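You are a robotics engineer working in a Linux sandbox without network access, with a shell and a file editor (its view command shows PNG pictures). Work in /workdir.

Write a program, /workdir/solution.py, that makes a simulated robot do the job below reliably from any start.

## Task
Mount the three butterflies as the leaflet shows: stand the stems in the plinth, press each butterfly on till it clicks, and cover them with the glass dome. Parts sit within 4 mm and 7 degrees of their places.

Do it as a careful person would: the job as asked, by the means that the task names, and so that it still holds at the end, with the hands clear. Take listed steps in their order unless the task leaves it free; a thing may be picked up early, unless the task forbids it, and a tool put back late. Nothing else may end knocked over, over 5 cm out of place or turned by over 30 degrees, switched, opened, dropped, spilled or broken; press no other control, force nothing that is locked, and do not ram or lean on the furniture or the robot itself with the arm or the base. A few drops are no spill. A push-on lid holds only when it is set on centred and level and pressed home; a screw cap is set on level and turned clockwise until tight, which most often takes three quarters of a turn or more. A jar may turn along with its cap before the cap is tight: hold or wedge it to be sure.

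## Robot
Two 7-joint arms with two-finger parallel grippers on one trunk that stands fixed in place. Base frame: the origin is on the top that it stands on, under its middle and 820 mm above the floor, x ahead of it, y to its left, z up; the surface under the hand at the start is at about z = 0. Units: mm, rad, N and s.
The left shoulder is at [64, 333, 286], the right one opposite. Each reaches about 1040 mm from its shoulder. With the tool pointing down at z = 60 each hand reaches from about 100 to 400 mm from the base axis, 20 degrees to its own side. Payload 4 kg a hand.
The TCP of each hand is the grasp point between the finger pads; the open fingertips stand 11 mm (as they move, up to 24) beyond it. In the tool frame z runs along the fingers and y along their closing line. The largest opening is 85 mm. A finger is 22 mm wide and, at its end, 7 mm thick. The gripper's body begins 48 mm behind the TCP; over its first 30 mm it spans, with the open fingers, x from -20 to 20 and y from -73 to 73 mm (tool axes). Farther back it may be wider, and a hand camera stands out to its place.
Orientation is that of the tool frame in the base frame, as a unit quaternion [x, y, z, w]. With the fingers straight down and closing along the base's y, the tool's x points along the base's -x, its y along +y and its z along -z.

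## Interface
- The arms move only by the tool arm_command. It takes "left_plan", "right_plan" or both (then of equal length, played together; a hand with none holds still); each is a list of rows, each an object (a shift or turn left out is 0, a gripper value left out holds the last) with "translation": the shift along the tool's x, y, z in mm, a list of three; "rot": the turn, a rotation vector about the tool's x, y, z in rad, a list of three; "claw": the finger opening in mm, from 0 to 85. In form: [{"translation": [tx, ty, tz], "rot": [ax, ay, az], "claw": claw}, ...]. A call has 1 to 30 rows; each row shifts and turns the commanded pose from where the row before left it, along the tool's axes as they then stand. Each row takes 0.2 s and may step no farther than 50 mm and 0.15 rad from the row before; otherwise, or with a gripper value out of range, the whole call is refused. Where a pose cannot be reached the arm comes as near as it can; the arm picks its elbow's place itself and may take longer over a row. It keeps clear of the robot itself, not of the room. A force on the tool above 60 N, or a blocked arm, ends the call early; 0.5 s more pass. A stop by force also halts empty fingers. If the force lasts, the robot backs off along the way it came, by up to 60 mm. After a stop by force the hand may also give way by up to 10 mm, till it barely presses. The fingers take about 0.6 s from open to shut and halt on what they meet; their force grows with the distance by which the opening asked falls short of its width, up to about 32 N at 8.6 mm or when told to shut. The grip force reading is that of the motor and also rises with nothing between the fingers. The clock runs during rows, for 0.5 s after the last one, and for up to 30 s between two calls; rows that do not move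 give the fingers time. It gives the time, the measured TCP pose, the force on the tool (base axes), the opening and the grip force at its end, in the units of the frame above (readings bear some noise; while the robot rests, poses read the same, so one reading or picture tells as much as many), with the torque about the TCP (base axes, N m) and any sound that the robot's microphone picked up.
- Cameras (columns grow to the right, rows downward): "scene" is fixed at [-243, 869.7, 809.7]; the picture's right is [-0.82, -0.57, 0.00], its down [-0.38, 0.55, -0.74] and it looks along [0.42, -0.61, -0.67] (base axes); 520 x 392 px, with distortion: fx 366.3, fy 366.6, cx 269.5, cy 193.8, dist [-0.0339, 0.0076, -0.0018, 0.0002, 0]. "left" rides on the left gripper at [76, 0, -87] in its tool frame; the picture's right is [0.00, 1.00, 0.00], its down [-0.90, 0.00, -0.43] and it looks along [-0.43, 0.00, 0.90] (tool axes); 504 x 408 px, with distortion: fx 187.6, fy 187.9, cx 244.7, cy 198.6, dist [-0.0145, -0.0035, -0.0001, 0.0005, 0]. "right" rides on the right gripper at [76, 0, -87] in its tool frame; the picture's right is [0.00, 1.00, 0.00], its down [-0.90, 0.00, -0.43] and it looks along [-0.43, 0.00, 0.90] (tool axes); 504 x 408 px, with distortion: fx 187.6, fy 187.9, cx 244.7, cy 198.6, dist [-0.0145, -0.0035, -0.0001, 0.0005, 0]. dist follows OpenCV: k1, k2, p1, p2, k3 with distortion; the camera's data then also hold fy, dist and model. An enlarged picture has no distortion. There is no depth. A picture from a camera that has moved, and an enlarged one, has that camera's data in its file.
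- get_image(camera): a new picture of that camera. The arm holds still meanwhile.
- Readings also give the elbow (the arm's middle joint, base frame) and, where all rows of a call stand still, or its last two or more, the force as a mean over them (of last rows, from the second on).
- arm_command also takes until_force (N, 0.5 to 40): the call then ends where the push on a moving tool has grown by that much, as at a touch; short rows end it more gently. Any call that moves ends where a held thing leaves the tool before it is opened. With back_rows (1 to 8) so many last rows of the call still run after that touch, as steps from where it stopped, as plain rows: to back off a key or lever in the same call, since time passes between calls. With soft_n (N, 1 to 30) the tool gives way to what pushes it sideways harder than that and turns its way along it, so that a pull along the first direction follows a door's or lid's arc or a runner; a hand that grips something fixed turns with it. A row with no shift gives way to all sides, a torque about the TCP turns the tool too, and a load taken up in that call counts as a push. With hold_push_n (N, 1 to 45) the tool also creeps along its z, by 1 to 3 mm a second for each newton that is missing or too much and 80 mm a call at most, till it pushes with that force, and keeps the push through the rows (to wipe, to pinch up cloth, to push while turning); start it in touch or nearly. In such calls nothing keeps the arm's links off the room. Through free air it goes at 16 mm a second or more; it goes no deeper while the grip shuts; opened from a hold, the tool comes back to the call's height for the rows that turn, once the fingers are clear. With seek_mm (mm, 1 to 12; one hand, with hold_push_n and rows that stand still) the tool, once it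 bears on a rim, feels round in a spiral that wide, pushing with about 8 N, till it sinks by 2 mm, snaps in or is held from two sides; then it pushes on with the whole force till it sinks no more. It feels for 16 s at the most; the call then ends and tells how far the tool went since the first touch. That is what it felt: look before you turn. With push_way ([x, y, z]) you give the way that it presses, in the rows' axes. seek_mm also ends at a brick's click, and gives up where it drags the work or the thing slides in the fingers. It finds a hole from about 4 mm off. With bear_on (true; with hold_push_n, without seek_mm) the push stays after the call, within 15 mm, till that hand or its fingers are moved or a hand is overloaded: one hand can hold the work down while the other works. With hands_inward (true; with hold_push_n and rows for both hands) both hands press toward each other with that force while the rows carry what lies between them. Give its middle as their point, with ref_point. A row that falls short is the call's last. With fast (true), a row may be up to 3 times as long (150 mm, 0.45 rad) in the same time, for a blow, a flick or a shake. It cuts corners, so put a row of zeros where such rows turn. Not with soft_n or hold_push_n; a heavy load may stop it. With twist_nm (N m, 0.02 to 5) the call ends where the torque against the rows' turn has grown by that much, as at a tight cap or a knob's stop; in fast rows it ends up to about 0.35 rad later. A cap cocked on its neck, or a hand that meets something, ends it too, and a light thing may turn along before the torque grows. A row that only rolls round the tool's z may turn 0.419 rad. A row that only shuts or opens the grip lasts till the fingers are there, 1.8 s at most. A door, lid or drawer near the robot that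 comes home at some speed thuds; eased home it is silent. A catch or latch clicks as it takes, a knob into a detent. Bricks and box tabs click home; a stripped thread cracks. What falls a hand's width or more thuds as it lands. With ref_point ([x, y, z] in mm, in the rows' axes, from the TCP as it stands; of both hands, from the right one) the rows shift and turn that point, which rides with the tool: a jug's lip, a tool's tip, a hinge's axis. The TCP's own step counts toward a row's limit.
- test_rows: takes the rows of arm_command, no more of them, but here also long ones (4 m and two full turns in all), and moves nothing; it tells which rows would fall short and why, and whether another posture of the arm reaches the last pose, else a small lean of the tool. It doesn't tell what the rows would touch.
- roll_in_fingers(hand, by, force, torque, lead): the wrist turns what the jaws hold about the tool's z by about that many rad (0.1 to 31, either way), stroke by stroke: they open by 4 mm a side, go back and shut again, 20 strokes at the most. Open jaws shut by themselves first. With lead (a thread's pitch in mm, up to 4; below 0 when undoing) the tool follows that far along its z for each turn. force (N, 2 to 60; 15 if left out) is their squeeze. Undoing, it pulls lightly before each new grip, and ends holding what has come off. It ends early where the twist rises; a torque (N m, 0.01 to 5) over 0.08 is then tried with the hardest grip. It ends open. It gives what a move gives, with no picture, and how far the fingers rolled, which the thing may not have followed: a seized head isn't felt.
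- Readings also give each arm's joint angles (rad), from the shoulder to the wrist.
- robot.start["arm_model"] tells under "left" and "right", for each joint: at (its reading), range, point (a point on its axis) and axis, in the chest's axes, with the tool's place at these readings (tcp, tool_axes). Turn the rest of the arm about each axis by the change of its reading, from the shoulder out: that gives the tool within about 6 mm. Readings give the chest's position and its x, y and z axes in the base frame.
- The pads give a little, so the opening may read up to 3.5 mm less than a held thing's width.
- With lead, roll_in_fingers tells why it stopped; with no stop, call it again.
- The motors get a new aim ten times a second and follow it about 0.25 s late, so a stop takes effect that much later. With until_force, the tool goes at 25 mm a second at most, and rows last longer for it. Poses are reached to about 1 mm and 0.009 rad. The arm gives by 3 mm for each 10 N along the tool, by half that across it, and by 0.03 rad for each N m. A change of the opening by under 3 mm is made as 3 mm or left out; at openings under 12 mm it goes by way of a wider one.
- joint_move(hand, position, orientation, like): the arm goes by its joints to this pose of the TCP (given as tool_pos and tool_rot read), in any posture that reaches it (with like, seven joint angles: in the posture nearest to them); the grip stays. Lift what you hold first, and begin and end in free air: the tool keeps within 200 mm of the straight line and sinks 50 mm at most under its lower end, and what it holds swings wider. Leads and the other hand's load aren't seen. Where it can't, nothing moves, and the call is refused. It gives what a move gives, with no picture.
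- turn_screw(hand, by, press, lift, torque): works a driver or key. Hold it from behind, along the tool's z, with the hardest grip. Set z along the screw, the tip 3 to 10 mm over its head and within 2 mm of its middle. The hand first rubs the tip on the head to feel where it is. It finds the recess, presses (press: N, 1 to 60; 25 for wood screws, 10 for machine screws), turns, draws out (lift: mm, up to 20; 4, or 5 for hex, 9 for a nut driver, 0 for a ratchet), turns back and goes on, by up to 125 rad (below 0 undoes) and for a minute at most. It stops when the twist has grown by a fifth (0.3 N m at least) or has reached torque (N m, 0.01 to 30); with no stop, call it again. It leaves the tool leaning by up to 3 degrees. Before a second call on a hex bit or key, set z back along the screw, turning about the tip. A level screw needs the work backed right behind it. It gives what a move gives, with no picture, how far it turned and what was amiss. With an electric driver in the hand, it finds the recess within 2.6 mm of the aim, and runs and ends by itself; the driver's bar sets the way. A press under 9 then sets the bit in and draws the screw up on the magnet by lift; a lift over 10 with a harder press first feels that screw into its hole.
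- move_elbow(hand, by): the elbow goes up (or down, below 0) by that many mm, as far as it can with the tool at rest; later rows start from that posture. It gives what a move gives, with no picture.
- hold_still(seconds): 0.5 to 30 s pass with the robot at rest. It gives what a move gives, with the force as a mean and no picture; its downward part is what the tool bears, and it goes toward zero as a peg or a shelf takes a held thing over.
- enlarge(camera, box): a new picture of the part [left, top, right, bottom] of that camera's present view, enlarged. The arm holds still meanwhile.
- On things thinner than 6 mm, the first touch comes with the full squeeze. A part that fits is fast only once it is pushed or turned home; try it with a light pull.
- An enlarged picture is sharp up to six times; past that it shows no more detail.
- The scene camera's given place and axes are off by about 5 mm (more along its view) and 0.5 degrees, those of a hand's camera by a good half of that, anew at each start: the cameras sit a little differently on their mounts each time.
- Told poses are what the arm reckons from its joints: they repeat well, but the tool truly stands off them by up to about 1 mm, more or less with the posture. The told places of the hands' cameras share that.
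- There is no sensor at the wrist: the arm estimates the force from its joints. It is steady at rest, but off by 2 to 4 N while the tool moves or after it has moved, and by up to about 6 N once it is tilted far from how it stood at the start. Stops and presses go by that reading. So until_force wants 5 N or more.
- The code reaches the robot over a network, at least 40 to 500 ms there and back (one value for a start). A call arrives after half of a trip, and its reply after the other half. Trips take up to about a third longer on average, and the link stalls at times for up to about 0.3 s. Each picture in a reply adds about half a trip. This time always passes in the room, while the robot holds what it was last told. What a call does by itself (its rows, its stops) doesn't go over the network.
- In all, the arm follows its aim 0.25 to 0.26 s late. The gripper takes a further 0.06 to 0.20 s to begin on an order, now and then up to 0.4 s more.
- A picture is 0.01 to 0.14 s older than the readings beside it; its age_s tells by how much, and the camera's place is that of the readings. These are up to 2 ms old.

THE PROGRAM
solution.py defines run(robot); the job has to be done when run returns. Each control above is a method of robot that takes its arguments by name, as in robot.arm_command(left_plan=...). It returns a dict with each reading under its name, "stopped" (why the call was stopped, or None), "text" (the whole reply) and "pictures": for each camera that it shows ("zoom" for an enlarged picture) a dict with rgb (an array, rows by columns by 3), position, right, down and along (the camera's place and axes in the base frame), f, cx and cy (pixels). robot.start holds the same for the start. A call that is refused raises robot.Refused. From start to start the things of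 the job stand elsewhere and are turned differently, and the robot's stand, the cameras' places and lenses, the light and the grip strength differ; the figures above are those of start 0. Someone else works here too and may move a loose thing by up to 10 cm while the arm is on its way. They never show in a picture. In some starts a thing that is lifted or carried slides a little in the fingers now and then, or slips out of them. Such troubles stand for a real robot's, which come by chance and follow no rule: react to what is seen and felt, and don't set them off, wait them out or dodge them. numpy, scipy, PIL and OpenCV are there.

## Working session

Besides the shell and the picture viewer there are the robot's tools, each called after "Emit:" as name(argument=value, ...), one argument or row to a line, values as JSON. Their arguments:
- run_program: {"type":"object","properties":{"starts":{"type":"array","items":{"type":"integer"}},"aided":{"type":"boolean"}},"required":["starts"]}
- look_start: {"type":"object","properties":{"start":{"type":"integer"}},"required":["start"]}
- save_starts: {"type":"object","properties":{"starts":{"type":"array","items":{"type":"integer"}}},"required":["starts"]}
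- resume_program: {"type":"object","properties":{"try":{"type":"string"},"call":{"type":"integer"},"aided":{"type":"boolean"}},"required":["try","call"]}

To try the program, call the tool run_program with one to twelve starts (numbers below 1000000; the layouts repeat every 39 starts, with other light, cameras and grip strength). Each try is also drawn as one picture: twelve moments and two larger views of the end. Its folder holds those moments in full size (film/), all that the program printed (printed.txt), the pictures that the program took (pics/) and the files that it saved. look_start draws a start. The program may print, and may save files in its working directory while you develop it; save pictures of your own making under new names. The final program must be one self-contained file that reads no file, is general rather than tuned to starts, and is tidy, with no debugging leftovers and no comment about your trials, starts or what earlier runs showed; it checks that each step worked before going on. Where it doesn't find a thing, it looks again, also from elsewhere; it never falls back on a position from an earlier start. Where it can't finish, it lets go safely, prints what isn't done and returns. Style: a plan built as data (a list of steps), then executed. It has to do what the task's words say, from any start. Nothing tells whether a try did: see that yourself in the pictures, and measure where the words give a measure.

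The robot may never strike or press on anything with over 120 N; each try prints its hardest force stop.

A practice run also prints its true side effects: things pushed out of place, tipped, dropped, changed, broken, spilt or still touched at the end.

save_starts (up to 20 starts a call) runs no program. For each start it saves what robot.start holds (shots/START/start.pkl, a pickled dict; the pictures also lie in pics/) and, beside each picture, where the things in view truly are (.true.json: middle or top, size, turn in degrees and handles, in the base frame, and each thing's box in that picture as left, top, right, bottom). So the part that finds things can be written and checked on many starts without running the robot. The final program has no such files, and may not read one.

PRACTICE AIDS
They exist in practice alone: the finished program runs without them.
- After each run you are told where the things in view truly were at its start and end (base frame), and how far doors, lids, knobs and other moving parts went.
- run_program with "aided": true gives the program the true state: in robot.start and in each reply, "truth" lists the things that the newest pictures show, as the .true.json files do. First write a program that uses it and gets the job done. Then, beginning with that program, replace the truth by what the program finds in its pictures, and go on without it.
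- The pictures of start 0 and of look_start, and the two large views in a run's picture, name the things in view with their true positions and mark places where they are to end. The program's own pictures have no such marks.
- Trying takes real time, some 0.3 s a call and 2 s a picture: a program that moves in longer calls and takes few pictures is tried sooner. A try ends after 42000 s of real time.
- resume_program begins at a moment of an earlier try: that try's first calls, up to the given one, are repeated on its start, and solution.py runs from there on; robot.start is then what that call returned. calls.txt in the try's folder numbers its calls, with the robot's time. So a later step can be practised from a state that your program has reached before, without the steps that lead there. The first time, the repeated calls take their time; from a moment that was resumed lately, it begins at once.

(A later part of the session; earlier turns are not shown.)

```bash
cd /workdir; ls; cat build.sh; wc -l src/*.py
```

```text
__pycache__
build.sh
dev_collect0.py
dev_collect1.py
dev_drop.py
dev_log.py
dev_moved.py
dev_scatter.py
dev_steps.py
dev_survey.py
dev_x.py
dv.py
e1.py
e2.py
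ed.py
err13.pkl
k.py
lg.py
lib0.py
m.png
m2.png
mock.py
mont.py
o1.txt
o2.txt
pics
rect.py
rep.py
runs
sh.sh
shots
sol_dev_backup.py
solution.py
src
src_v1
src_v2
src_v3
src_v4
start0
t1.py
t10.py
t11.py
t12.py
t13.py
t14.py
t15.py
t16.py
t17.py
t18.py
t19.py
t2.py
t20.py
t21.py
t22.py
t23.py
t24.py
t25.py
t26.py
t27.py
t28.py
t3.py
t30.py
t31.py
t32.py
t33.py
t34.py
t35.py
t36.py
t37.py
t38.py
t39.py
t4.py
t40.py
t41.py
t5.py
t6.py
t7.py
t8.py
t9.py
tab.py
#!/bin/sh
# build.sh [dev]
cd /workdir
if [ "$1" = dev ]; then cat src/[1-8]*.py dev_log.py > solution.py; else cat src/[1-8]*.py > solution.py; fi
python3 -m py_compile solution.py && wc -l solution.py
  152 src/10_geometry.py
  166 src/20_shapes.py
   80 src/25_plan.py
  243 src/30_vision.py
  201 src/40_hands.py
  172 src/50_bench.py
  253 src/60_survey.py
  220 src/70_handling.py
  267 src/80_mounting.py
 1754 total
```

```bash
cd /workdir; cat src/10_geometry.py src/20_shapes.py src/25_plan.py
```

```text
"""Mount three enamel butterflies on brass stems in a plinth and cover them with a glass dome.

Every thing is found by fitting its outline to the pictures of the two hand cameras.  One hand
carries a part while the other watches it from the side.  Lengths are in mm, and poses are
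4 x 4 matrices in the base frame.
"""
from collections import deque
from contextlib import suppress
from copy import copy
from dataclasses import dataclass, field, replace
from functools import cache, cached_property
from itertools import chain, islice, permutations, product

import cv2
import numpy as np
from numpy.linalg import inv, norm
from scipy.sparse.csgraph import dijkstra
from scipy.spatial.transform import Rotation


class Setback(Exception):
    """A step did not work out; it may be tried again after a fresh look."""


# ------------------------------------------------------------------------------------ geometry

UP = np.array([0.0, 0.0, 1.0])


def shift(*offset):
    pose = np.eye(4)
    pose[:3, 3] = np.hstack(offset)
    return pose


def spin(vector):
    pose = np.eye(4)
    pose[:3, :3] = Rotation.from_rotvec(vector).as_matrix()
    return pose


def turn(axis, degrees):
    return spin(np.radians(degrees) * np.eye(3)["xyz".index(axis)])


def rotvec(pose):
    return Rotation.from_matrix(pose[:3, :3]).as_rotvec()


def carry(pose, points):
    """Points moved by a pose, or by each of a stack of poses."""
    return points @ np.swapaxes(pose[..., :3, :3], -1, -2) + pose[..., None, :3, 3]


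def unit(vectors):
    return vectors / np.maximum(norm(vectors, axis=-1, keepdims=True), 1e-9)


def dot(a, b):
    return (a * b).sum(-1)


def swing(a, b):
    """The rotation vector of the shortest turn from direction a to direction b."""
    axis = np.cross(a, b)
    return unit(axis) * np.arctan2(norm(axis), a @ b)


def tilt(pose):
    return np.degrees(norm(swing(UP, pose[:3, 2])))


def distance(a, b):
    """How far poses are apart; a turn of one degree counts about as 2 mm."""
    return norm((a - b)[..., :3, 3], axis=-1) + 80 * norm((a - b)[..., :3, :3], axis=(-2, -1))


def line(start, goal, stride=10.0, extra_turns=0):
    """Poses from start to goal: straight, with z swung the short way and rolled as needed."""
    tip = swing(start[:3, 2], goal[:3, 2])
    roll = rotvec(inv(spin(tip) @ start) @ goal)[2] + 2 * np.pi * extra_turns
    way = goal[:3, 3] - start[:3, 3]
    count = int(np.ceil(max(norm(way) / stride, (norm(tip) + abs(roll)) * 300 / stride, 1)))
    share = np.arange(1, count + 1)[:, None] / count
    poses = np.tile(np.eye(4), (count, 1, 1))
    poses[:, :3, :3] = (Rotation.from_rotvec(share * tip).as_matrix() @ start[:3, :3]
                        @ Rotation.from_rotvec(share * roll * UP).as_matrix())
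    poses[:, :3, 3] = start[:3, 3] + share * way
    return poses


@dataclass
class Solid:
    """A box, or a cylinder along z, centred on its frame."""
    frame: np.ndarray
    half: np.ndarray
    is_round: bool = False
    is_clear: bool = False

    def moved(self, pose):
        return replace(self, frame=pose @ self.frame)

    def local(self, points):
        return (points - self.frame[:3, 3]) @ self.frame[:3, :3]

    def distance(self, points):
        x, y, z = np.moveaxis(np.abs(self.local(points)), -1, 0)
        if self.is_round:
            x, y = np.sqrt(x * x + y * y), 0.0 * y
        x, y, z = x - self.half[0], y - self.half[1], z - self.half[2]
        outside = np.sqrt(np.maximum(x, 0) ** 2 + np.maximum(y, 0) ** 2 + np.maximum(z, 0) ** 2)
        return outside + np.minimum(np.maximum(np.maximum(x, y), z), 0)

    def hides(self, points, eye, margin):
        """Whether the solid, grown by margin, stands between the eye and each point."""
        origin, half = self.local(eye), self.half + margin
        ray = self.local(points) - origin + 1e-9
        a, b = (-half - origin) / ray, (half - origin) / ray
        enter, leave = np.minimum(a, b).max(1), np.maximum(a, b).min(1)
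        if self.is_round:
            square = dot(ray[:, :2], ray[:, :2])
            nearest = -(ray[:, :2] @ origin[:2]) / square
            chord = nearest ** 2 - (origin[:2] @ origin[:2] - half[0] ** 2) / square
            chord = np.sqrt(np.maximum(chord, 0))
            enter, leave = np.maximum(enter, nearest - chord), np.minimum(leave, nearest + chord)
        return (enter < leave) & (enter < 1) & (leave > 0)

    def skin(self, spacing):
        """Points spread over the surface."""
        axes = [np.linspace(-h, h, int(np.ceil(2 * h / spacing)) + 1) for h in self.half]
        grid = np.array(list(product(*axes)))
        grid = grid[(np.abs(grid) > self.half - 1e-6).any(1)]
        if self.is_round:
            grid[:, :2] = unit(grid[:, :2]) * np.abs(grid[:, :2]).max(1, keepdims=True)
        return carry(self.frame, grid)


def box(*spans):
    spans = np.array(spans, float)
    return Solid(shift(spans.mean(1)), np.ptp(spans, axis=1) / 2)


def cylinder(radius, bottom, top, x=0.0, y=0.0, is_clear=False):
    half = np.array([radius, radius, (top - bottom) / 2])
    return Solid(shift(x, y, (bottom + top) / 2), half, True, is_clear)


def rod(a, b, radius):
    frame = shift(a) @ spin(swing(UP, unit(b - a)))
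    return cylinder(radius, -radius / 2, norm(b - a) + radius / 2).moved(frame)


# -------------------------------------------------------------------------------------- shapes
# An edge sample is a row: point, tangent, the side on which the outside lies, the way its face
# looks (the last two are zero where they do not matter), and the radius of a rounded edge.

def strand(corners, radius=0.0, facing=(0, 0, 0), rim_of=None, spacing=1.5):
    """Edge samples along a polyline; with rim_of it is the rim of a plate with that normal."""
    corners = np.array(corners, float)
    lengths = np.r_[0, np.cumsum(norm(np.diff(corners, axis=0), axis=1))]
    count = max(2, int(lengths[-1] / spacing))
    along = (np.arange(count) + 0.5) * lengths[-1] / count
    points = np.stack([np.interp(along, lengths, c) for c in corners.T], 1)
    tangents = unit(np.diff(corners, axis=0))[np.searchsorted(lengths, along) - 1]
    outside = np.cross(tangents, rim_of) if rim_of else 0 * points
    rest = np.c_[outside, np.tile(np.r_[facing, radius], (count, 1))]
    return np.vstack([np.c_[points, side * tangents, rest] for side in ((1, -1) if radius else (1,))])


def ring(size, z, x=0.0, y=0.0, **options):
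    angles = np.linspace(0, 2 * np.pi, 97)
    corners = np.c_[x + size * np.cos(angles), y + size * np.sin(angles), np.full(97, z)]
    return strand(corners, **options)


def shaft(radius, bottom, top, **options):
    return strand([(0, 0, bottom), (0, 0, top)], radius, **options)


@dataclass(eq=False)
class Shape:
    solids: list
    edges: np.ndarray
    length: float = 0.0
    symmetry: float = 15.0    # it looks the same when turned by this many degrees


def stem_shape(length):
    """The collar and the ends count most, since any straight edge looks like the shaft."""
    edges = [shaft(3, 2, 20, spacing=4.5), shaft(6.4, 22, 31, spacing=1.0), shaft(3, 33, length - 2, spacing=4.5),
             ring(6.4, 22), ring(6.4, 31), ring(2, length, spacing=1.0), ring(2, 0, spacing=1.0)]
    return Shape([cylinder(3, 2, length - 2), cylinder(2, 0, length), cylinder(6.4, 22, 31)],
                 np.vstack(edges), length)


WING_RIMS = [[(4.6, 18.6), (9.1, 14.9), (13.9, 16.8), (15.5, 22.1), (12.6, 25.7)],
             [(13.8, 28.7), (19.0, 32.2), (21.6, 39.4), (21.0, 43.1), (14.9, 42.1), (6.3, 36.5), (4.0, 32.0)]]
ENAMELS = [[(3.7, 29.8), (12.8, 29.0), (17.3, 31.9), (19.4, 38.1), (18.7, 41.4), (13.8, 40.7), (6.9, 36.0)],
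           [(2.8, 26.1), (4.6, 19.7), (8.6, 16.3), (12.7, 18.2), (13.9, 22.5), (11.3, 25.8)]]


def butterfly_shape():
    """The socket stands on the origin; the wings spread along y, alike on both faces."""
    edges = [shaft(6.25, 0, 12, spacing=0.8), ring(6.25, 0, spacing=1.0), ring(6.25, 12)]
    for side in (1, -1):
        edges += [strand([(0, side * y, z) for y, z in rim], 1.0, rim_of=(side, 0, 0)) for rim in WING_RIMS]
        for face, enamel in product((1, -1), ENAMELS):
            edges.append(strand([(1.3 * face, side * y, z) for y, z in enamel + enamel[:1]], facing=(face, 0, 0)))
    solids = [cylinder(6.25, 0, 12), cylinder(2.5, 12, 37),
              box((-1.6, 1.6), (-23, 23), (27, 44)), box((-1.6, 1.6), (-17, 17), (13.5, 27))]
    return Shape(solids, np.vstack(edges), 44.0, 180.0)


def dome_shape():
    edges = [ring(52.4, 1.6, radius=1.3, spacing=4), shaft(12, 163, 175, spacing=1.5),
             ring(12, 175, spacing=2), ring(12, 163, spacing=2), ring(12, 151, spacing=2)]
    solids = [cylinder(55.5, 0, 138, is_clear=True), cylinder(42, 138, 152, is_clear=True),
              cylinder(12, 163, 175), cylinder(6.5, 152, 179)]
    return Shape(solids, np.vstack(edges), 179.0)


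# The plinth's x runs from its nameplate to its back, so y is to the left as the leaflet is read.
HOLES = {"back": (21.0, 0.0), "front left": (-10.5, 18.2), "front right": (-10.5, -18.2)}
FELT_TOP, HOLE_DEPTH, DOME_LEDGE, SOCKET_DEPTH = 26.0, 20.0, 16.0, 10.0

# The board carries a rack with a hole for each stem and a peg for each butterfly.
BOARD_TOP = 8.0
RACK_HOLES = [(x, 47.0, 12.0) for x in (-36.0, 2.0, 40.0)]
PEGS = [(x, -171.0, 16.0) for x in (-62.0, -20.0, 22.0)]


def plinth_shape(filled=()):
    """Over each of the holes that are filled, the top of a stem's collar shows."""
    edges = [ring(size, FELT_TOP + 0.2, *hole, spacing=1.2) for hole in HOLES.values() for size in (3.3, 5.6)]
    edges += [ring(6.4, FELT_TOP - HOLE_DEPTH + 31, *hole, spacing=1.0) for hole in filled]
    edges += [ring(49, FELT_TOP - 2.2, spacing=3), ring(49, DOME_LEDGE, spacing=6),
              ring(64, 10.3, spacing=6), ring(64, 0, spacing=6)]
    solids = [cylinder(64, 0, 10), cylinder(59, 10, DOME_LEDGE), cylinder(49, DOME_LEDGE, FELT_TOP - 2.2),
              cylinder(46.6, DOME_LEDGE, FELT_TOP)]
    return Shape(solids, np.vstack(edges), FELT_TOP, 120.0)


def oblong(left, right, front, back, z):
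    return strand([(left, front, z), (right, front, z), (right, back, z), (left, back, z), (left, front, z)], spacing=5)


def board_shape():
    solids = [box((-95, 95), (-200, 200), (0, BOARD_TOP)), box((-50, 54), (36, 58), (0, 25))]
    solids += [cylinder(size, 0, z + pin, x, y) for x, y, z in PEGS for size, pin in ((7, 0), (2.5, 9))]
    return Shape(solids, np.vstack([oblong(-88, 88, -193, 193, BOARD_TOP), oblong(-50, 54, 36, 58, 24.5)]), 0.0, 360.0)


STEMS = {"long stem": 105.0, "medium stem": 75.0, "short stem": 45.0}
BUTTERFLIES = {"blue butterfly": 290.0, "orange butterfly": 45.0, "yellow butterfly": 88.0}    # hues in Lab
SMALL_PARTS = (*STEMS, *BUTTERFLIES)
SHAPES = {"board": board_shape(), "plinth": plinth_shape(), "dome": dome_shape(),
          **{name: stem_shape(length) for name, length in STEMS.items()},
          **dict.fromkeys(BUTTERFLIES, butterfly_shape())}

# Space to keep out of, in the board's frame: shelves and mirror, the wall, and the salon's things all round.
OVERHEAD = [box((200, 400), (-900, -30), (420, 1200)), box((200, 400), (630, 1200), (420, 1200)),
            box((290, 400), (-30, 630), (420, 1200))]
KEEP_OUT = [*OVERHEAD, box((335, 900), (-900, 1200), (0, 1200)),
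            box((175, 400), (-900, 1200), (0, 120)), box((140, 400), (-900, 1200), (0, 15)),
            box((108, 400), (160, 330), (0, 85)), box((-90, 400), (-900, -240), (0, 35)),
            box((-90, 400), (-900, -260), (0, 55)), box((30, 400), (-900, -410), (0, 200)),
            box((-60, 400), (375, 1200), (0, 110)), box((-110, 400), (580, 1200), (0, 290))]
TALLEST = 195.0    # no part stands higher than this
TABLE_AND_POST = [box((-400, 900), (-1200, 1200), (-200, 0)), box((-160, 55), (-60, 60), (0, 1000))]


@dataclass(eq=False)
class Body:
    name: str
    pose: np.ndarray
    shape: Shape = None

    def __post_init__(self):
        self.shape = self.shape or SHAPES[self.name]

    def moved(self, motion):
        return replace(self, pose=motion @ self.pose)

    def solids(self):
        return [solid.moved(self.pose) for solid in self.shape.solids]

    def at(self, height):
        """The point at that height on its axis."""
        return self.pose[:3, 3] + height * self.pose[:3, 2]

    def bounds(self, margin=0.0):
        """Points all over it, and as many that far to every side."""
        points = np.vstack([solid.skin(50) for solid in self.solids()])
        return np.vstack([points + margin * way for way in np.vstack([np.eye(3), -np.eye(3)])])


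def fingertip(gap):
    """How far the fingertips stand beyond the TCP; the linkage swings them out as they shut."""
    return np.sqrt(57.5 ** 2 - (gap / 2 - 5.7) ** 2) - 33.0


def gripper(gap):
    """The camera, the palm, the fingers and their linkage, in the tool frame."""
    tip, inner = fingertip(gap), gap / 2
    solids = [box((30, 106), (-22, 22), (-135, -83)), box((-58, -30), (-22, 22), (-135, -83)),
              cylinder(44, -160, -104), box((-20, 20), (-42, 42), (-104, -72)), box((-18, 18), (-22, 22), (-72, -53))]
    for side in (1, -1):
        for width, (y0, y1), span in ((11, (0, 6.5), (tip - 37.5, tip)), (7.5, (6.5, 13), (tip - 40, tip - 5)),
                                      (14, (0, 18), (tip - 52, tip - 37.5))):
            solids.append(box((-width, width), (side * (inner + y0), side * (inner + y1)), span))
        root, joint = np.array([0, side * 13.2, -77.5]), np.array([0, side * (inner + 7.5), tip - 44.5])
        knuckle = np.array([0, side * (inner + 25.5), tip - 51])
        crank = np.array([0, side * (57 + gap / 9), -65 - gap / 3.2])
        for width, a, b in ((18, root, root + 0.65 * (joint - root)), (13.5, root, joint), (14, joint, knuckle),
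                            (11, knuckle, crank), (7, np.array([0, side * 30.6, -83.5]), crank)):
            link = box((-width, width), (-6.5, 6.5), (-6, norm(b - a) + 6))
            solids.append(link.moved(shift(a) @ spin(swing(UP, unit(b - a)))))
    return solids


# ---------------------------------------------------------------------------------------- plan

def nearest_like(place, body):
    """The place, turned about its axis as far toward the body as leaves its look unchanged."""
    (cosine, sine), step = (inv(place.pose) @ body.pose)[:2, 0], body.shape.symmetry
    return Body(place.name, place.pose @ turn("z", step * round(np.degrees(np.arctan2(sine, cosine)) / step)))


@dataclass(frozen=True)
class Step:
    """One part is to be set on its base."""
    part: str
    base: str
    spot: tuple      # where the part's foot belongs, in the plinth's frame
    depth: float     # how far it slides into or over its base
    hovers: tuple    # the heights over its seat at which it is measured and lined up
    clicks: bool = False

    def place(self, bench):
        """The part where it belongs."""
        return Body(self.part, bench.things["plinth"].pose @ shift(self.spot))

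    def seat(self, bench):
        """Like its place, but on a stem it follows the stem's lean."""
        place = self.place(bench)
        if self.base not in STEMS:
            return place
        stem = bench.body(self.base)
        top, lean = stem.at(STEMS[self.base] - self.depth), spin(swing(UP, stem.pose[:3, 2]))
        return place.moved(shift(top) @ lean @ shift(-place.at(0)))

    def would_seat(self, bench, body):
        """In that pose the part would rest in or on its base, however roughly."""
        if not {self.base, "plinth"} <= set(bench.things):
            return False
        miss = inv(self.seat(bench).pose) @ body.pose
        return norm(miss[:3, 3]) < 8 and tilt(miss) < 12

    def is_seated(self, bench):
        is_at_rest = self.part in bench.things and not bench.holder(self.part)
        return is_at_rest and self.would_seat(bench, bench.things[self.part])

    def is_capped(self, bench):
        """A butterfly sits on the part."""
        return any(step.base == self.part and step.is_seated(bench) for step in PLAN)

    def is_done(self, bench):
        if self.is_capped(bench):
            return True
        if not self.is_seated(bench):
            return False
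        body = bench.things[self.part]
        place = nearest_like(self.place(bench), body)
        if not self.clicks:
            return norm(place.at(10) - body.at(10)) < 3.5 and tilt(body.pose) < 6.5
        angle = np.degrees(norm(rotvec(inv(place.pose) @ body.pose)))
        return self.part in bench.pressed and norm(place.at(22) - body.at(22)) < 2.8 and angle < 5


def stand(stem, hole):
    return Step(stem, "plinth", (*HOLES[hole], FELT_TOP - HOLE_DEPTH), HOLE_DEPTH, (HOLE_DEPTH + 13,))


def press_on(butterfly, stem, hole):
    height = FELT_TOP - HOLE_DEPTH + STEMS[stem] - SOCKET_DEPTH
    return Step(butterfly, stem, (*HOLES[hole], height), SOCKET_DEPTH, (SOCKET_DEPTH + 13,), clicks=True)


PLAN = [
    stand("long stem", "back"),
    stand("medium stem", "front left"),
    stand("short stem", "front right"),
    press_on("yellow butterfly", "short stem", "front right"),
    press_on("orange butterfly", "medium stem", "front left"),
    press_on("blue butterfly", "long stem", "back"),
    Step("dome", "plinth", (0, 0, DOME_LEDGE), FELT_TOP - DOME_LEDGE, (148, 24)),
]
STEP_OF = {step.part: step for step in PLAN}
```

```bash
cd /workdir; cat src/30_vision.py src/40_hands.py
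```

```text
# -------------------------------------------------------------------------------------- vision

ROUGH, SURE = 0.4, 0.52    # qualities of a fit: worth a closer look, and to be trusted


class View:
    """An enlarged picture, its camera's pose, what stood in its way, and how far it may be off."""

    def __init__(self, picture, eye, blockers=(), doubt=0.5):
        self.eye, self.blockers, self.doubt = eye, list(blockers), doubt
        self.f, self.centre = picture["f"], np.array([picture["cx"], picture["cy"]])
        self.rgb = np.float32(picture["rgb"]) / 255
        self.lab = cv2.GaussianBlur(cv2.cvtColor(self.rgb, cv2.COLOR_RGB2Lab), (0, 0), 0.9)

    def pixels(self, points):
        local = (points - self.eye[:3, 3]) @ self.eye[:3, :3]
        return self.centre + self.f * local[..., :2] / np.maximum(local[..., 2:], 1)

    def read(self, image, points):
        """The image's values at a table of points in space."""
        return cv2.remap(image, np.float32(self.pixels(points)), None, cv2.INTER_LINEAR,
                         borderMode=cv2.BORDER_REPLICATE)

    def shows(self, points, scenery=()):
        pixels = self.pixels(points)
        shown = ((pixels > 3) & (pixels < np.array(self.rgb.shape[1::-1]) - 4)).all(1)
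        return shown & unhidden(points, self.eye[:3, 3], self.blockers, 0.5) & unhidden(
            points, self.eye[:3, 3], scenery, -0.3)

    @cached_property
    def grain(self):
        """The direction of the edge at each pixel, as a vector of twice its angle and length up to 1."""
        dx, dy = (cv2.Sobel(self.lab, -1, *order) / 8 for order in ((1, 0), (0, 1)))
        xx, xy, yy = dot(dx, dx), dot(dx, dy), dot(dy, dy)
        grain = np.dstack([yy - xx, -2 * xy]) / (xx + yy + 2.0 ** 2)[..., None]
        return np.pad(cv2.GaussianBlur(grain, (0, 0), 0.8)[1:-1, 1:-1], ((1, 1), (1, 1), (0, 0)))


def unhidden(points, eye, solids, margin):
    shown = np.ones(len(points), bool)
    for solid in solids:
        if not solid.is_clear:
            shown &= ~solid.hides(points, eye, margin)
    return shown


def outline(body, eye):
    """The body's edges as seen from the eye: points, unit vectors along and across, weights."""
    points, along, outside, facing, radius = np.split(body.shape.edges, [3, 6, 9, 12], axis=1)
    eye = (eye - body.pose[:3, 3]) @ body.pose[:3, :3]
    rays = unit(points - eye)
    across = np.cross(along, rays)
    weights = norm(across, axis=1)
    across = unit(across)
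    points = points + radius * across
    keep = (weights > 0.3) & (dot(across, outside) >= 0) & (dot(facing, rays) <= -0.3 * norm(facing, axis=1))
    keep &= unhidden(points, eye, [solid for solid in body.shape.solids if solid.is_round], -0.3)
    turned = body.pose[:3, :3].T
    return carry(body.pose, points[keep]), np.cross(rays, across)[keep] @ turned, across[keep] @ turned, weights[keep]


def edge_marks(view, points, along, across, reach, most=6):
    """Offsets (mm) and strengths (0 to 1) of the picture's edges within reach across each point."""
    pixel = np.median(norm(points - view.eye[:3, 3], axis=1)) / view.f
    count = int(reach / (0.7 * pixel)) + 6
    offsets = np.arange(-count, count + 1) * 0.7 * pixel
    middle = points[:, None] + offsets[:, None] * across[:, None]
    strips = np.stack([view.read(view.lab, middle + k * 1.5 * pixel * along[:, None]) for k in (-1, 0, 1)])
    steep = norm(np.gradient(strips.mean(0), axis=1), axis=2) / 0.7
    askew = norm(strips[2] - strips[0], axis=2) / 3
    before, here, after = steep[:, :-2], steep[:, 1:-1], steep[:, 2:]
    clean = np.maximum(here ** 2 - 3 * askew[:, 1:-1] ** 2, 0) * ((here > before) & (here >= after))
    places = offsets[1:-1] + 0.35 * pixel * (after - before) / np.maximum(2 * here - before - after, 1e-6)
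    best = np.argsort(-clean, axis=1)[:, :most]
    clean = np.take_along_axis(clean, best, 1)
    return np.take_along_axis(places, best, 1) * (clean > 0), clean / (clean + 1.5 ** 2), np.full(len(points), pixel)


def twist(amounts):
    return shift(amounts[:3]) @ spin(amounts[3:])


def lever(frame, points, across):
    """How far each small shift and turn of the frame moves the points across their edges."""
    return np.c_[across @ frame[:3, :3], np.cross(points - frame[:3, 3], across) @ frame[:3, :3]]


def settle(levers, places, strengths, weights, sharpness, starts, blurs):
    """From each start, pull the model onto the nearest edges; the best end and its matches."""
    def agreement(x, blur):
        width = np.maximum(sharpness, blur)
        miss = np.float32((places - (x @ levers.T)[..., None]) / width[:, None])
        return strengths * np.exp(-0.5 * miss * miss), width

    def merit(x, blur):
        return agreement(x, blur)[0].max(2) @ weights - 0.5 * dot(x, x)

    x = starts[np.argsort(-merit(starts, blurs[0]))[:24]]
    for blur in np.repeat(blurs, 3):
        votes, width = agreement(x, blur)
        votes *= (weights / width ** 2)[:, None] / (votes.sum(2, keepdims=True) + 0.3)
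        stiffness = (levers.T * votes.sum(2)[:, None]) @ levers + np.eye(x.shape[1])
        x = np.linalg.solve(stiffness, ((votes * places).sum(2) @ levers)[..., None])[..., 0]
    best = x[np.argmax(merit(x, 0))]
    return best, agreement(best[None], 1.5 * sharpness)[0].max(2)[0]


@dataclass
class Fit:
    body: Body
    shares: np.ndarray    # for each view, the share of the visible outline that lies on edges
    seen: np.ndarray      # for each view, the share of the outline that is not hidden
    slips: np.ndarray     # for each view, the twist by which its camera was off

    @property
    def quality(self):
        return self.shares @ self.seen / max(self.seen.sum(), 0.25)

    @property
    def is_sure(self):
        """The thing is there, and no camera with a good view of it says otherwise."""
        return self.quality > SURE and (self.shares[self.seen > 0.5] > 0.33).all()

    @property
    def is_refuted(self):
        """The thing would show well if it were there, and it does not."""
        return self.seen.max() > 0.5 and self.quality < ROUGH

    @property
    def evidence(self):
        """Grows with the outline that is found and falls with the outline that is missed."""
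        return (self.shares - 0.42) @ self.seen * len(self.body.shape.edges)


def fit(body, spread, views, scenery=(), pivot=None, mount_spread=None):
    """Move the body till its outline lies on the views' edges.

    spread tells how far it may be off along and round the pivot's axes (mm, degrees).  Each view
    may be off by its own doubt, and with mount_spread all views may share an error of the camera.
    """
    pivot = body.pose if pivot is None else pivot
    blocks = [spread, mount_spread or [0] * 6] + [[view.doubt] * 3 + [0] * 3 for view in views]
    scales = np.array(blocks, float) * np.r_[1, 1, 1, np.radians([1, 1, 1])]
    x, dice, eyes = np.zeros(scales.size), np.random.default_rng(0), [view.eye for view in views]
    shares, seen = np.zeros(len(views)), np.zeros(len(views))

    def state():
        amounts = x.reshape(-1, 6) * scales
        frame = pivot @ twist(amounts[0])
        return frame, body.moved(frame @ inv(pivot)), amounts[1] + amounts[2:]

    for looseness in (1.0, 0.25, 0.0):
        frame, moved, slips = state()
        parts, scatter = [], 0.0
        for index, view in enumerate(views):
            view = copy(view)
            view.eye = eyes[index] @ twist(slips[index])
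            points, along, across, weights = outline(moved, view.eye[:3, 3])
            shown = view.shows(points, scenery)
            seen[index] = weights[shown].sum() / weights.sum() if shown.sum() > 5 else 0
            if seen[index]:
                points, along, across, weights = points[shown], along[shown], across[shown], weights[shown]
                levers = np.zeros((len(points), *scales.shape))
                levers[:, 0] = lever(frame, points, across)
                levers[:, 1] = levers[:, 2 + index] = -lever(view.eye, points, across)
                levers = (levers * scales).reshape(len(points), -1)
                scatter = max(scatter, looseness * np.percentile(norm(levers, axis=1), 80))
                places, strengths, pixel = edge_marks(view, points, along, across, 1 + 2.5 * scatter)
                parts.append((levers, places + (levers @ x)[:, None], strengths, weights,
                              np.hypot(0.5 * pixel, 0.15), np.full(len(points), index)))
        if not parts:
            break
        *tables, owners = map(np.concatenate, zip(*parts))
        starts = x + looseness * np.linspace(0, 1.3, 1500 if looseness else 1)[:, None] ** 0.5 * dice.normal(
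            size=(1500 if looseness else 1, x.size))
        x, matches = settle(*tables, starts, scatter * np.array([0.3, 0.15, 0.07, 0]))
        shares = np.bincount(owners, matches * tables[3], len(views)) / np.maximum(
            np.bincount(owners, tables[3], len(views)), 1e-9)
    _, moved, slips = state()
    return Fit(moved, shares, seen, slips)


def likeness(body, offsets, view):
    """For each offset of the body, how well its outline follows the view's edges (1 at best).

    Edges that run on past the ends of a stem count against it.
    """
    points, along, _, weights = outline(body, view.eye[:3, 3])
    some = slice(None, None, max(1, len(points) // 70))
    points, along, weights = points[some], along[some], weights[some]
    dx, dy = unit(view.pixels(points + along) - view.pixels(points)).T
    doubled = np.c_[dx * dx - dy * dy, 2 * dx * dy] * (weights / weights.sum())[:, None]

    def match(places):
        return view.read(view.grain, offsets[:, None] + places).reshape(len(offsets), -1) @ doubled.ravel()

    scores, span = match(points), body.shape.length * body.pose[:3, 2]
    if body.name in STEMS and scores.max() > 0.2:
        scores -= np.maximum(match(points - span), match(points + span)).clip(0)
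    return scores


def scan(name, stances, view, area, step):
    """The body in each stance is slid over the area's floor; where its outline best follows the edges."""
    offsets = np.array(list(product(*[np.arange(-7.5, 8) * step] * 2, [0])))
    low, high = area.min(0) + 8 * step, area.max(0) + 8 * step
    centres = np.array(list(product(*[np.arange(low[k], high[k], 16 * step) for k in (0, 1)], [area[:, 2].min()])))
    finds = []
    for centre, stance in product(centres, stances):
        scores = likeness(Body(name, shift(centre) @ stance), offsets, view)
        finds.append((scores.max(), Body(name, shift(centre + offsets[scores.argmax()]) @ stance)))
    peaks = []
    for _, body in sorted(finds, key=lambda find: -find[0])[:200]:
        if all(norm(body.at(26) - peak.at(26)) > 15 for peak in peaks):
            peaks.append(body)
    return peaks


def propped(stem, view, views):
    """A stem as one view has it, slid and tipped in its lines of sight till all the views agree best."""
    collar = shift(stem.at(26))
    ray = unit(stem.at(26) - view.eye[:3, 3])
    offsets, hinge = np.outer(np.arange(-70, 15), ray), unit(np.cross(ray, stem.pose[:3, 2]))
    tipped = [stem.moved(collar @ spin(np.radians(angle) * hinge) @ inv(collar)) for angle in range(-60, 61, 2)]
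    scores = np.array([sum(likeness(body, offsets, other) for other in views) for body in tipped])
    angle, offset = np.unravel_index(scores.argmax(), scores.shape)
    return tipped[angle].moved(shift(offsets[offset]))


def tint(body, views):
    """The colour (a and b of Lab) of a butterfly's enamel, where no glare washes it out."""
    spots = np.array([0.6 * np.mean(enamel, axis=0) + 0.4 * np.array(corner)
                      for enamel in ENAMELS for corner in enamel])
    spots = np.vstack([spots, spots * (-1, 1)])
    colours = [np.zeros((1, 2))]
    for view in views:
        face = np.sign(dot(view.eye[:3, 3] - body.at(0), body.pose[:3, 0]))
        points = carry(body.pose, np.c_[np.full(len(spots), 1.3 * face), spots])
        colours.append(view.read(view.lab, points[None])[0, view.shows(points), 1:])
    colours = np.vstack(colours)
    return colours[norm(colours, axis=1) >= np.percentile(norm(colours, axis=1), 60)].mean(0)


# --------------------------------------------------------------------------------------- hands

SHOULDERS = {"left": (60.0, 330.0, 286.0), "right": (60.0, -330.0, 286.0)}
UPPER_ARM, FOREARM, WRIST_TO_TCP, ARM_RADIUS = 420.8, 314.3, 309.4, 50.0
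ARM_BERTH = 62.0    # the robot lets no part of itself come nearer than this to an arm's axis
OPEN = 85.0
AMPLE = 20.0        # as much room as is ever needed
STAND_OFF = 50.0    # how far from a grip the fingers begin and end their straight way


def hanging(heading, lean=0.0):
    """The tool turned down, its camera toward the heading, leaning away from the camera's side."""
    return turn("z", heading - 180) @ turn("y", lean + 180)


def backed(pose, length=STAND_OFF):
    return pose @ shift(0, 0, -length)


def frame_of(position, *axes):
    pose = shift(position)
    pose[:3, :3] = Rotation.from_matrix(np.transpose(axes)).as_matrix()
    return pose


def eye_of(picture):
    return frame_of(picture["position"], picture["right"], picture["down"], picture["along"])


def clearance(poses, solids, obstacles):
    """For each pose, how near the solids that it carries come to the obstacles (AMPLE at most)."""
    gaps = np.full(len(poses), AMPLE)
    rough = carry(poses, np.vstack([solid.skin(40) for solid in solids]))
    fine = np.vstack([solid.skin(np.clip(solid.half.min() / 1.5, 4.5, 12)) for solid in solids])
    for obstacle in obstacles:
        near = obstacle.distance(rough).min(1) < gaps + 28
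        if near.any():
            gaps[near] = np.minimum(gaps[near], obstacle.distance(carry(poses[near], fine)).min(1))
    return gaps


class Link:
    """The robot's controls, with the latest readings and all that it has heard."""

    def __init__(self, robot):
        self.robot, self.readings, self.sounds = robot, dict(robot.start), []

    def call(self, control, **arguments):
        try:
            reply = getattr(self.robot, control)(**arguments)
        except self.robot.Refused as refusal:
            raise Setback(f"the robot refused: {refusal}") from refusal
        self.readings.update(reply)
        if reply.get("heard"):
            self.sounds.append(str(reply["heard"]))
        return reply


class Hand:
    """One arm with its gripper and its camera; load is what it holds, in the tool frame."""

    def __init__(self, link, side):
        self.link, self.side, self.load = link, side, None
        self.trail = deque(maxlen=8)     # the last poses that it has travelled from
        self.misses = deque(maxlen=4)    # the last poses that it could not reach
        self.shoulder = np.array(SHOULDERS[side])
        self.lens = link.readings["pictures"][side]
        self.mount = inv(self.pose) @ eye_of(self.lens)
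        self.mount_error, self.doubt = np.eye(4), 3.0

    def reading(self, name):
        return np.array(self.link.readings[f"{self.side}_{name}"], float)

    @property
    def pose(self):
        return frame_of(self.reading("tool_pos"), *Rotation.from_quat(self.reading("tool_rot")).as_matrix().T)

    @property
    def gap(self):
        return float(np.clip(self.reading("finger_gap"), 0, OPEN))

    @property
    def held(self):
        return Body(self.load.name, self.pose @ self.load.pose)

    def cargo(self):
        """All that moves with the tool, in its frame."""
        return gripper(self.gap) + (self.load.solids() if self.load else [])

    def limb_at(self, pose, elbow, radius):
        joints = [self.shoulder * (1, 1, 0), self.shoulder, elbow, *carry(pose, np.outer([-WRIST_TO_TCP, -175], UP))]
        links = [rod(a, b, radius) for a, b in zip(joints, joints[1:])]
        return links + [solid.moved(pose) for solid in gripper(self.gap)]

    def limb(self):
        """The arm's links and its gripper, where they are now."""
        return self.limb_at(self.pose, self.reading("elbow"), ARM_RADIUS)

    def posture(self, poses):
        """The raised elbow and other points along the arm, and how far (about rad) each pose is from being awkward."""
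        pointing, closing = poses[:, :3, 2], poses[:, :3, 1]
        wrist = poses[:, :3, 3] - WRIST_TO_TCP * pointing
        reach, out = norm(wrist - self.shoulder, axis=1), unit(wrist - self.shoulder)
        hinge = unit(np.cross(UP, out))
        ahead = (reach ** 2 + UPPER_ARM ** 2 - FOREARM ** 2) / (2 * reach)
        rise = np.sqrt(np.maximum(UPPER_ARM ** 2 - ahead ** 2, 0))
        elbow = self.shoulder + ahead[:, None] * out + rise[:, None] * np.cross(out, hinge)
        forearm = unit(wrist - elbow)
        bend_axis = unit(np.cross(forearm, pointing))
        swivel, bend, roll = np.arccos(np.clip(
            [dot(bend_axis, hinge), dot(forearm, pointing), -dot(bend_axis, closing)], -1, 1))
        ease = np.min([(reach - 258) / 150, (725 - reach) / 150, 2.0 - swivel, bend - 0.3, 1.9 - bend,
                       2.75 - roll, *[(distance(poses, miss) - 60) / 300 for miss in self.misses]], axis=0)
        spine = [elbow + share * (wrist - elbow) for share in np.linspace(0, 1, 6)]
        spine += [elbow + share * (self.shoulder - elbow) for share in (0.15, 0.3, 0.45, 0.6, 0.75)]
        spine += [wrist + length * pointing for length in (50, 100, 140)]
        return np.stack(spine, 1), ease

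    def ease(self, poses):
        return self.posture(poses)[1]

    def raised_elbow(self, pose):
        return self.posture(pose[None])[0][0, 0]

    def room(self, poses, solids, obstacles):
        """In each pose, the clearance of the arm and of the solids that move with the tool."""
        spine = self.posture(poses)[0]
        arm = [obstacle.distance(spine).min(1) - ARM_RADIUS for obstacle in obstacles]
        return np.min([clearance(poses, solids, obstacles), *arm], axis=0)

    def is_free(self, poses, solids, obstacles):
        """For each pose, whether the arm is at ease there and has ample room."""
        return (self.ease(poses) > 0) & (self.room(poses, solids, obstacles) >= AMPLE)

    def sees(self, poses, points):
        """In each pose, the share of the points that lie in the camera's field, clear of the hand and its load."""
        local = carry(inv(poses), points)
        rays = carry(inv(self.mount), local)
        is_clear = unhidden(local.reshape(-1, 3), self.mount[:3, 3], self.cargo()[1:], 3.0).reshape(len(poses), -1)
        return (is_clear & (np.abs(rays[..., :2]) < rays[..., 2:] * (1.1, 0.9)).all(2)).mean(1)

    def command(self, rows, **options):
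        """Play rows; tells whether they ended at a touch that was asked for."""
        for first in range(0, len(rows), 30):
            plan = {f"{self.side}_plan": rows[first:first + 30]}
            stopped = self.link.call("arm_command", **plan, **options).get("stopped")
            if stopped and "as much as was asked" in stopped:
                return True
            if stopped:
                raise Setback(stopped)
        return False

    def move(self, goal, stride, **options):
        """Go straight to the goal; tells whether a touch that was asked for came first."""
        poses = [self.pose, *line(self.pose, goal, stride)]
        steps = [inv(a) @ b for a, b in zip(poses, poses[1:])]
        rows = [{"translation": step[:3, 3].tolist(), "rot": rotvec(step).tolist()} for step in steps]
        has_touched = self.command(rows, **options)
        if not has_touched and self.off(goal) > 6:
            self.misses.append(goal)
            raise Setback(f"the {self.side} arm has fallen short")
        return has_touched

    def raise_elbow(self):
        """The elbow swings out as the wrist turns; bring it back to where posture reckons with it."""
        if norm(self.reading("elbow") - self.raised_elbow(self.pose)) > 50:
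            self.link.call("move_elbow", hand=self.side, by=150)

    def off(self, goal):
        """How far the fingertips are from where that pose would have them, turning included."""
        miss = inv(self.pose) @ goal
        return norm(miss[:3, 3]) + 30 * norm(rotvec(miss))

    def home_in(self, goal, tolerance=0.6):
        """Go to the goal closely; small corrections tend to overshoot, so they are made in part."""
        for _ in range(5):
            if self.off(goal) > tolerance:
                miss = inv(self.pose) @ goal
                share = 1.0 if self.off(goal) > 3 else 0.6
                self.move(self.pose @ twist(share * np.r_[miss[:3, 3], rotvec(miss)]), 10.0)

    def grip(self, gap):
        self.command([{"claw": float(gap)}])

    def picture(self, points=None):
        """A picture enlarged on the points, or of all that the camera sees."""
        size = np.array(self.lens["rgb"].shape[1::-1], float)
        middle, half = size / 2, size / 2
        if points is not None:
            local = carry(inv(self.pose @ self.mount @ self.mount_error), points)
            rays = np.clip(local[:, :2] / np.maximum(local[:, 2:], 1), -1.5, 1.5)
            square = dot(rays, rays)[:, None]
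            k1, k2 = self.lens.get("dist", (0, 0))[:2]
            pixels = (self.lens["cx"], self.lens["cy"]) + self.lens["f"] * rays * (1 + square * (k1 + k2 * square))
            pixels = np.clip(pixels, 0, size)
            half = size / 2 * np.clip(1.08 * np.max(np.ptp(pixels, axis=0) / size), 1 / 6, 1)
            middle = np.clip((pixels.min(0) + pixels.max(0)) / 2, half, size - half)
        reply = self.link.call("enlarge", camera=self.side, box=np.r_[middle - half, middle + half].tolist())
        return reply["pictures"]["zoom"]
```

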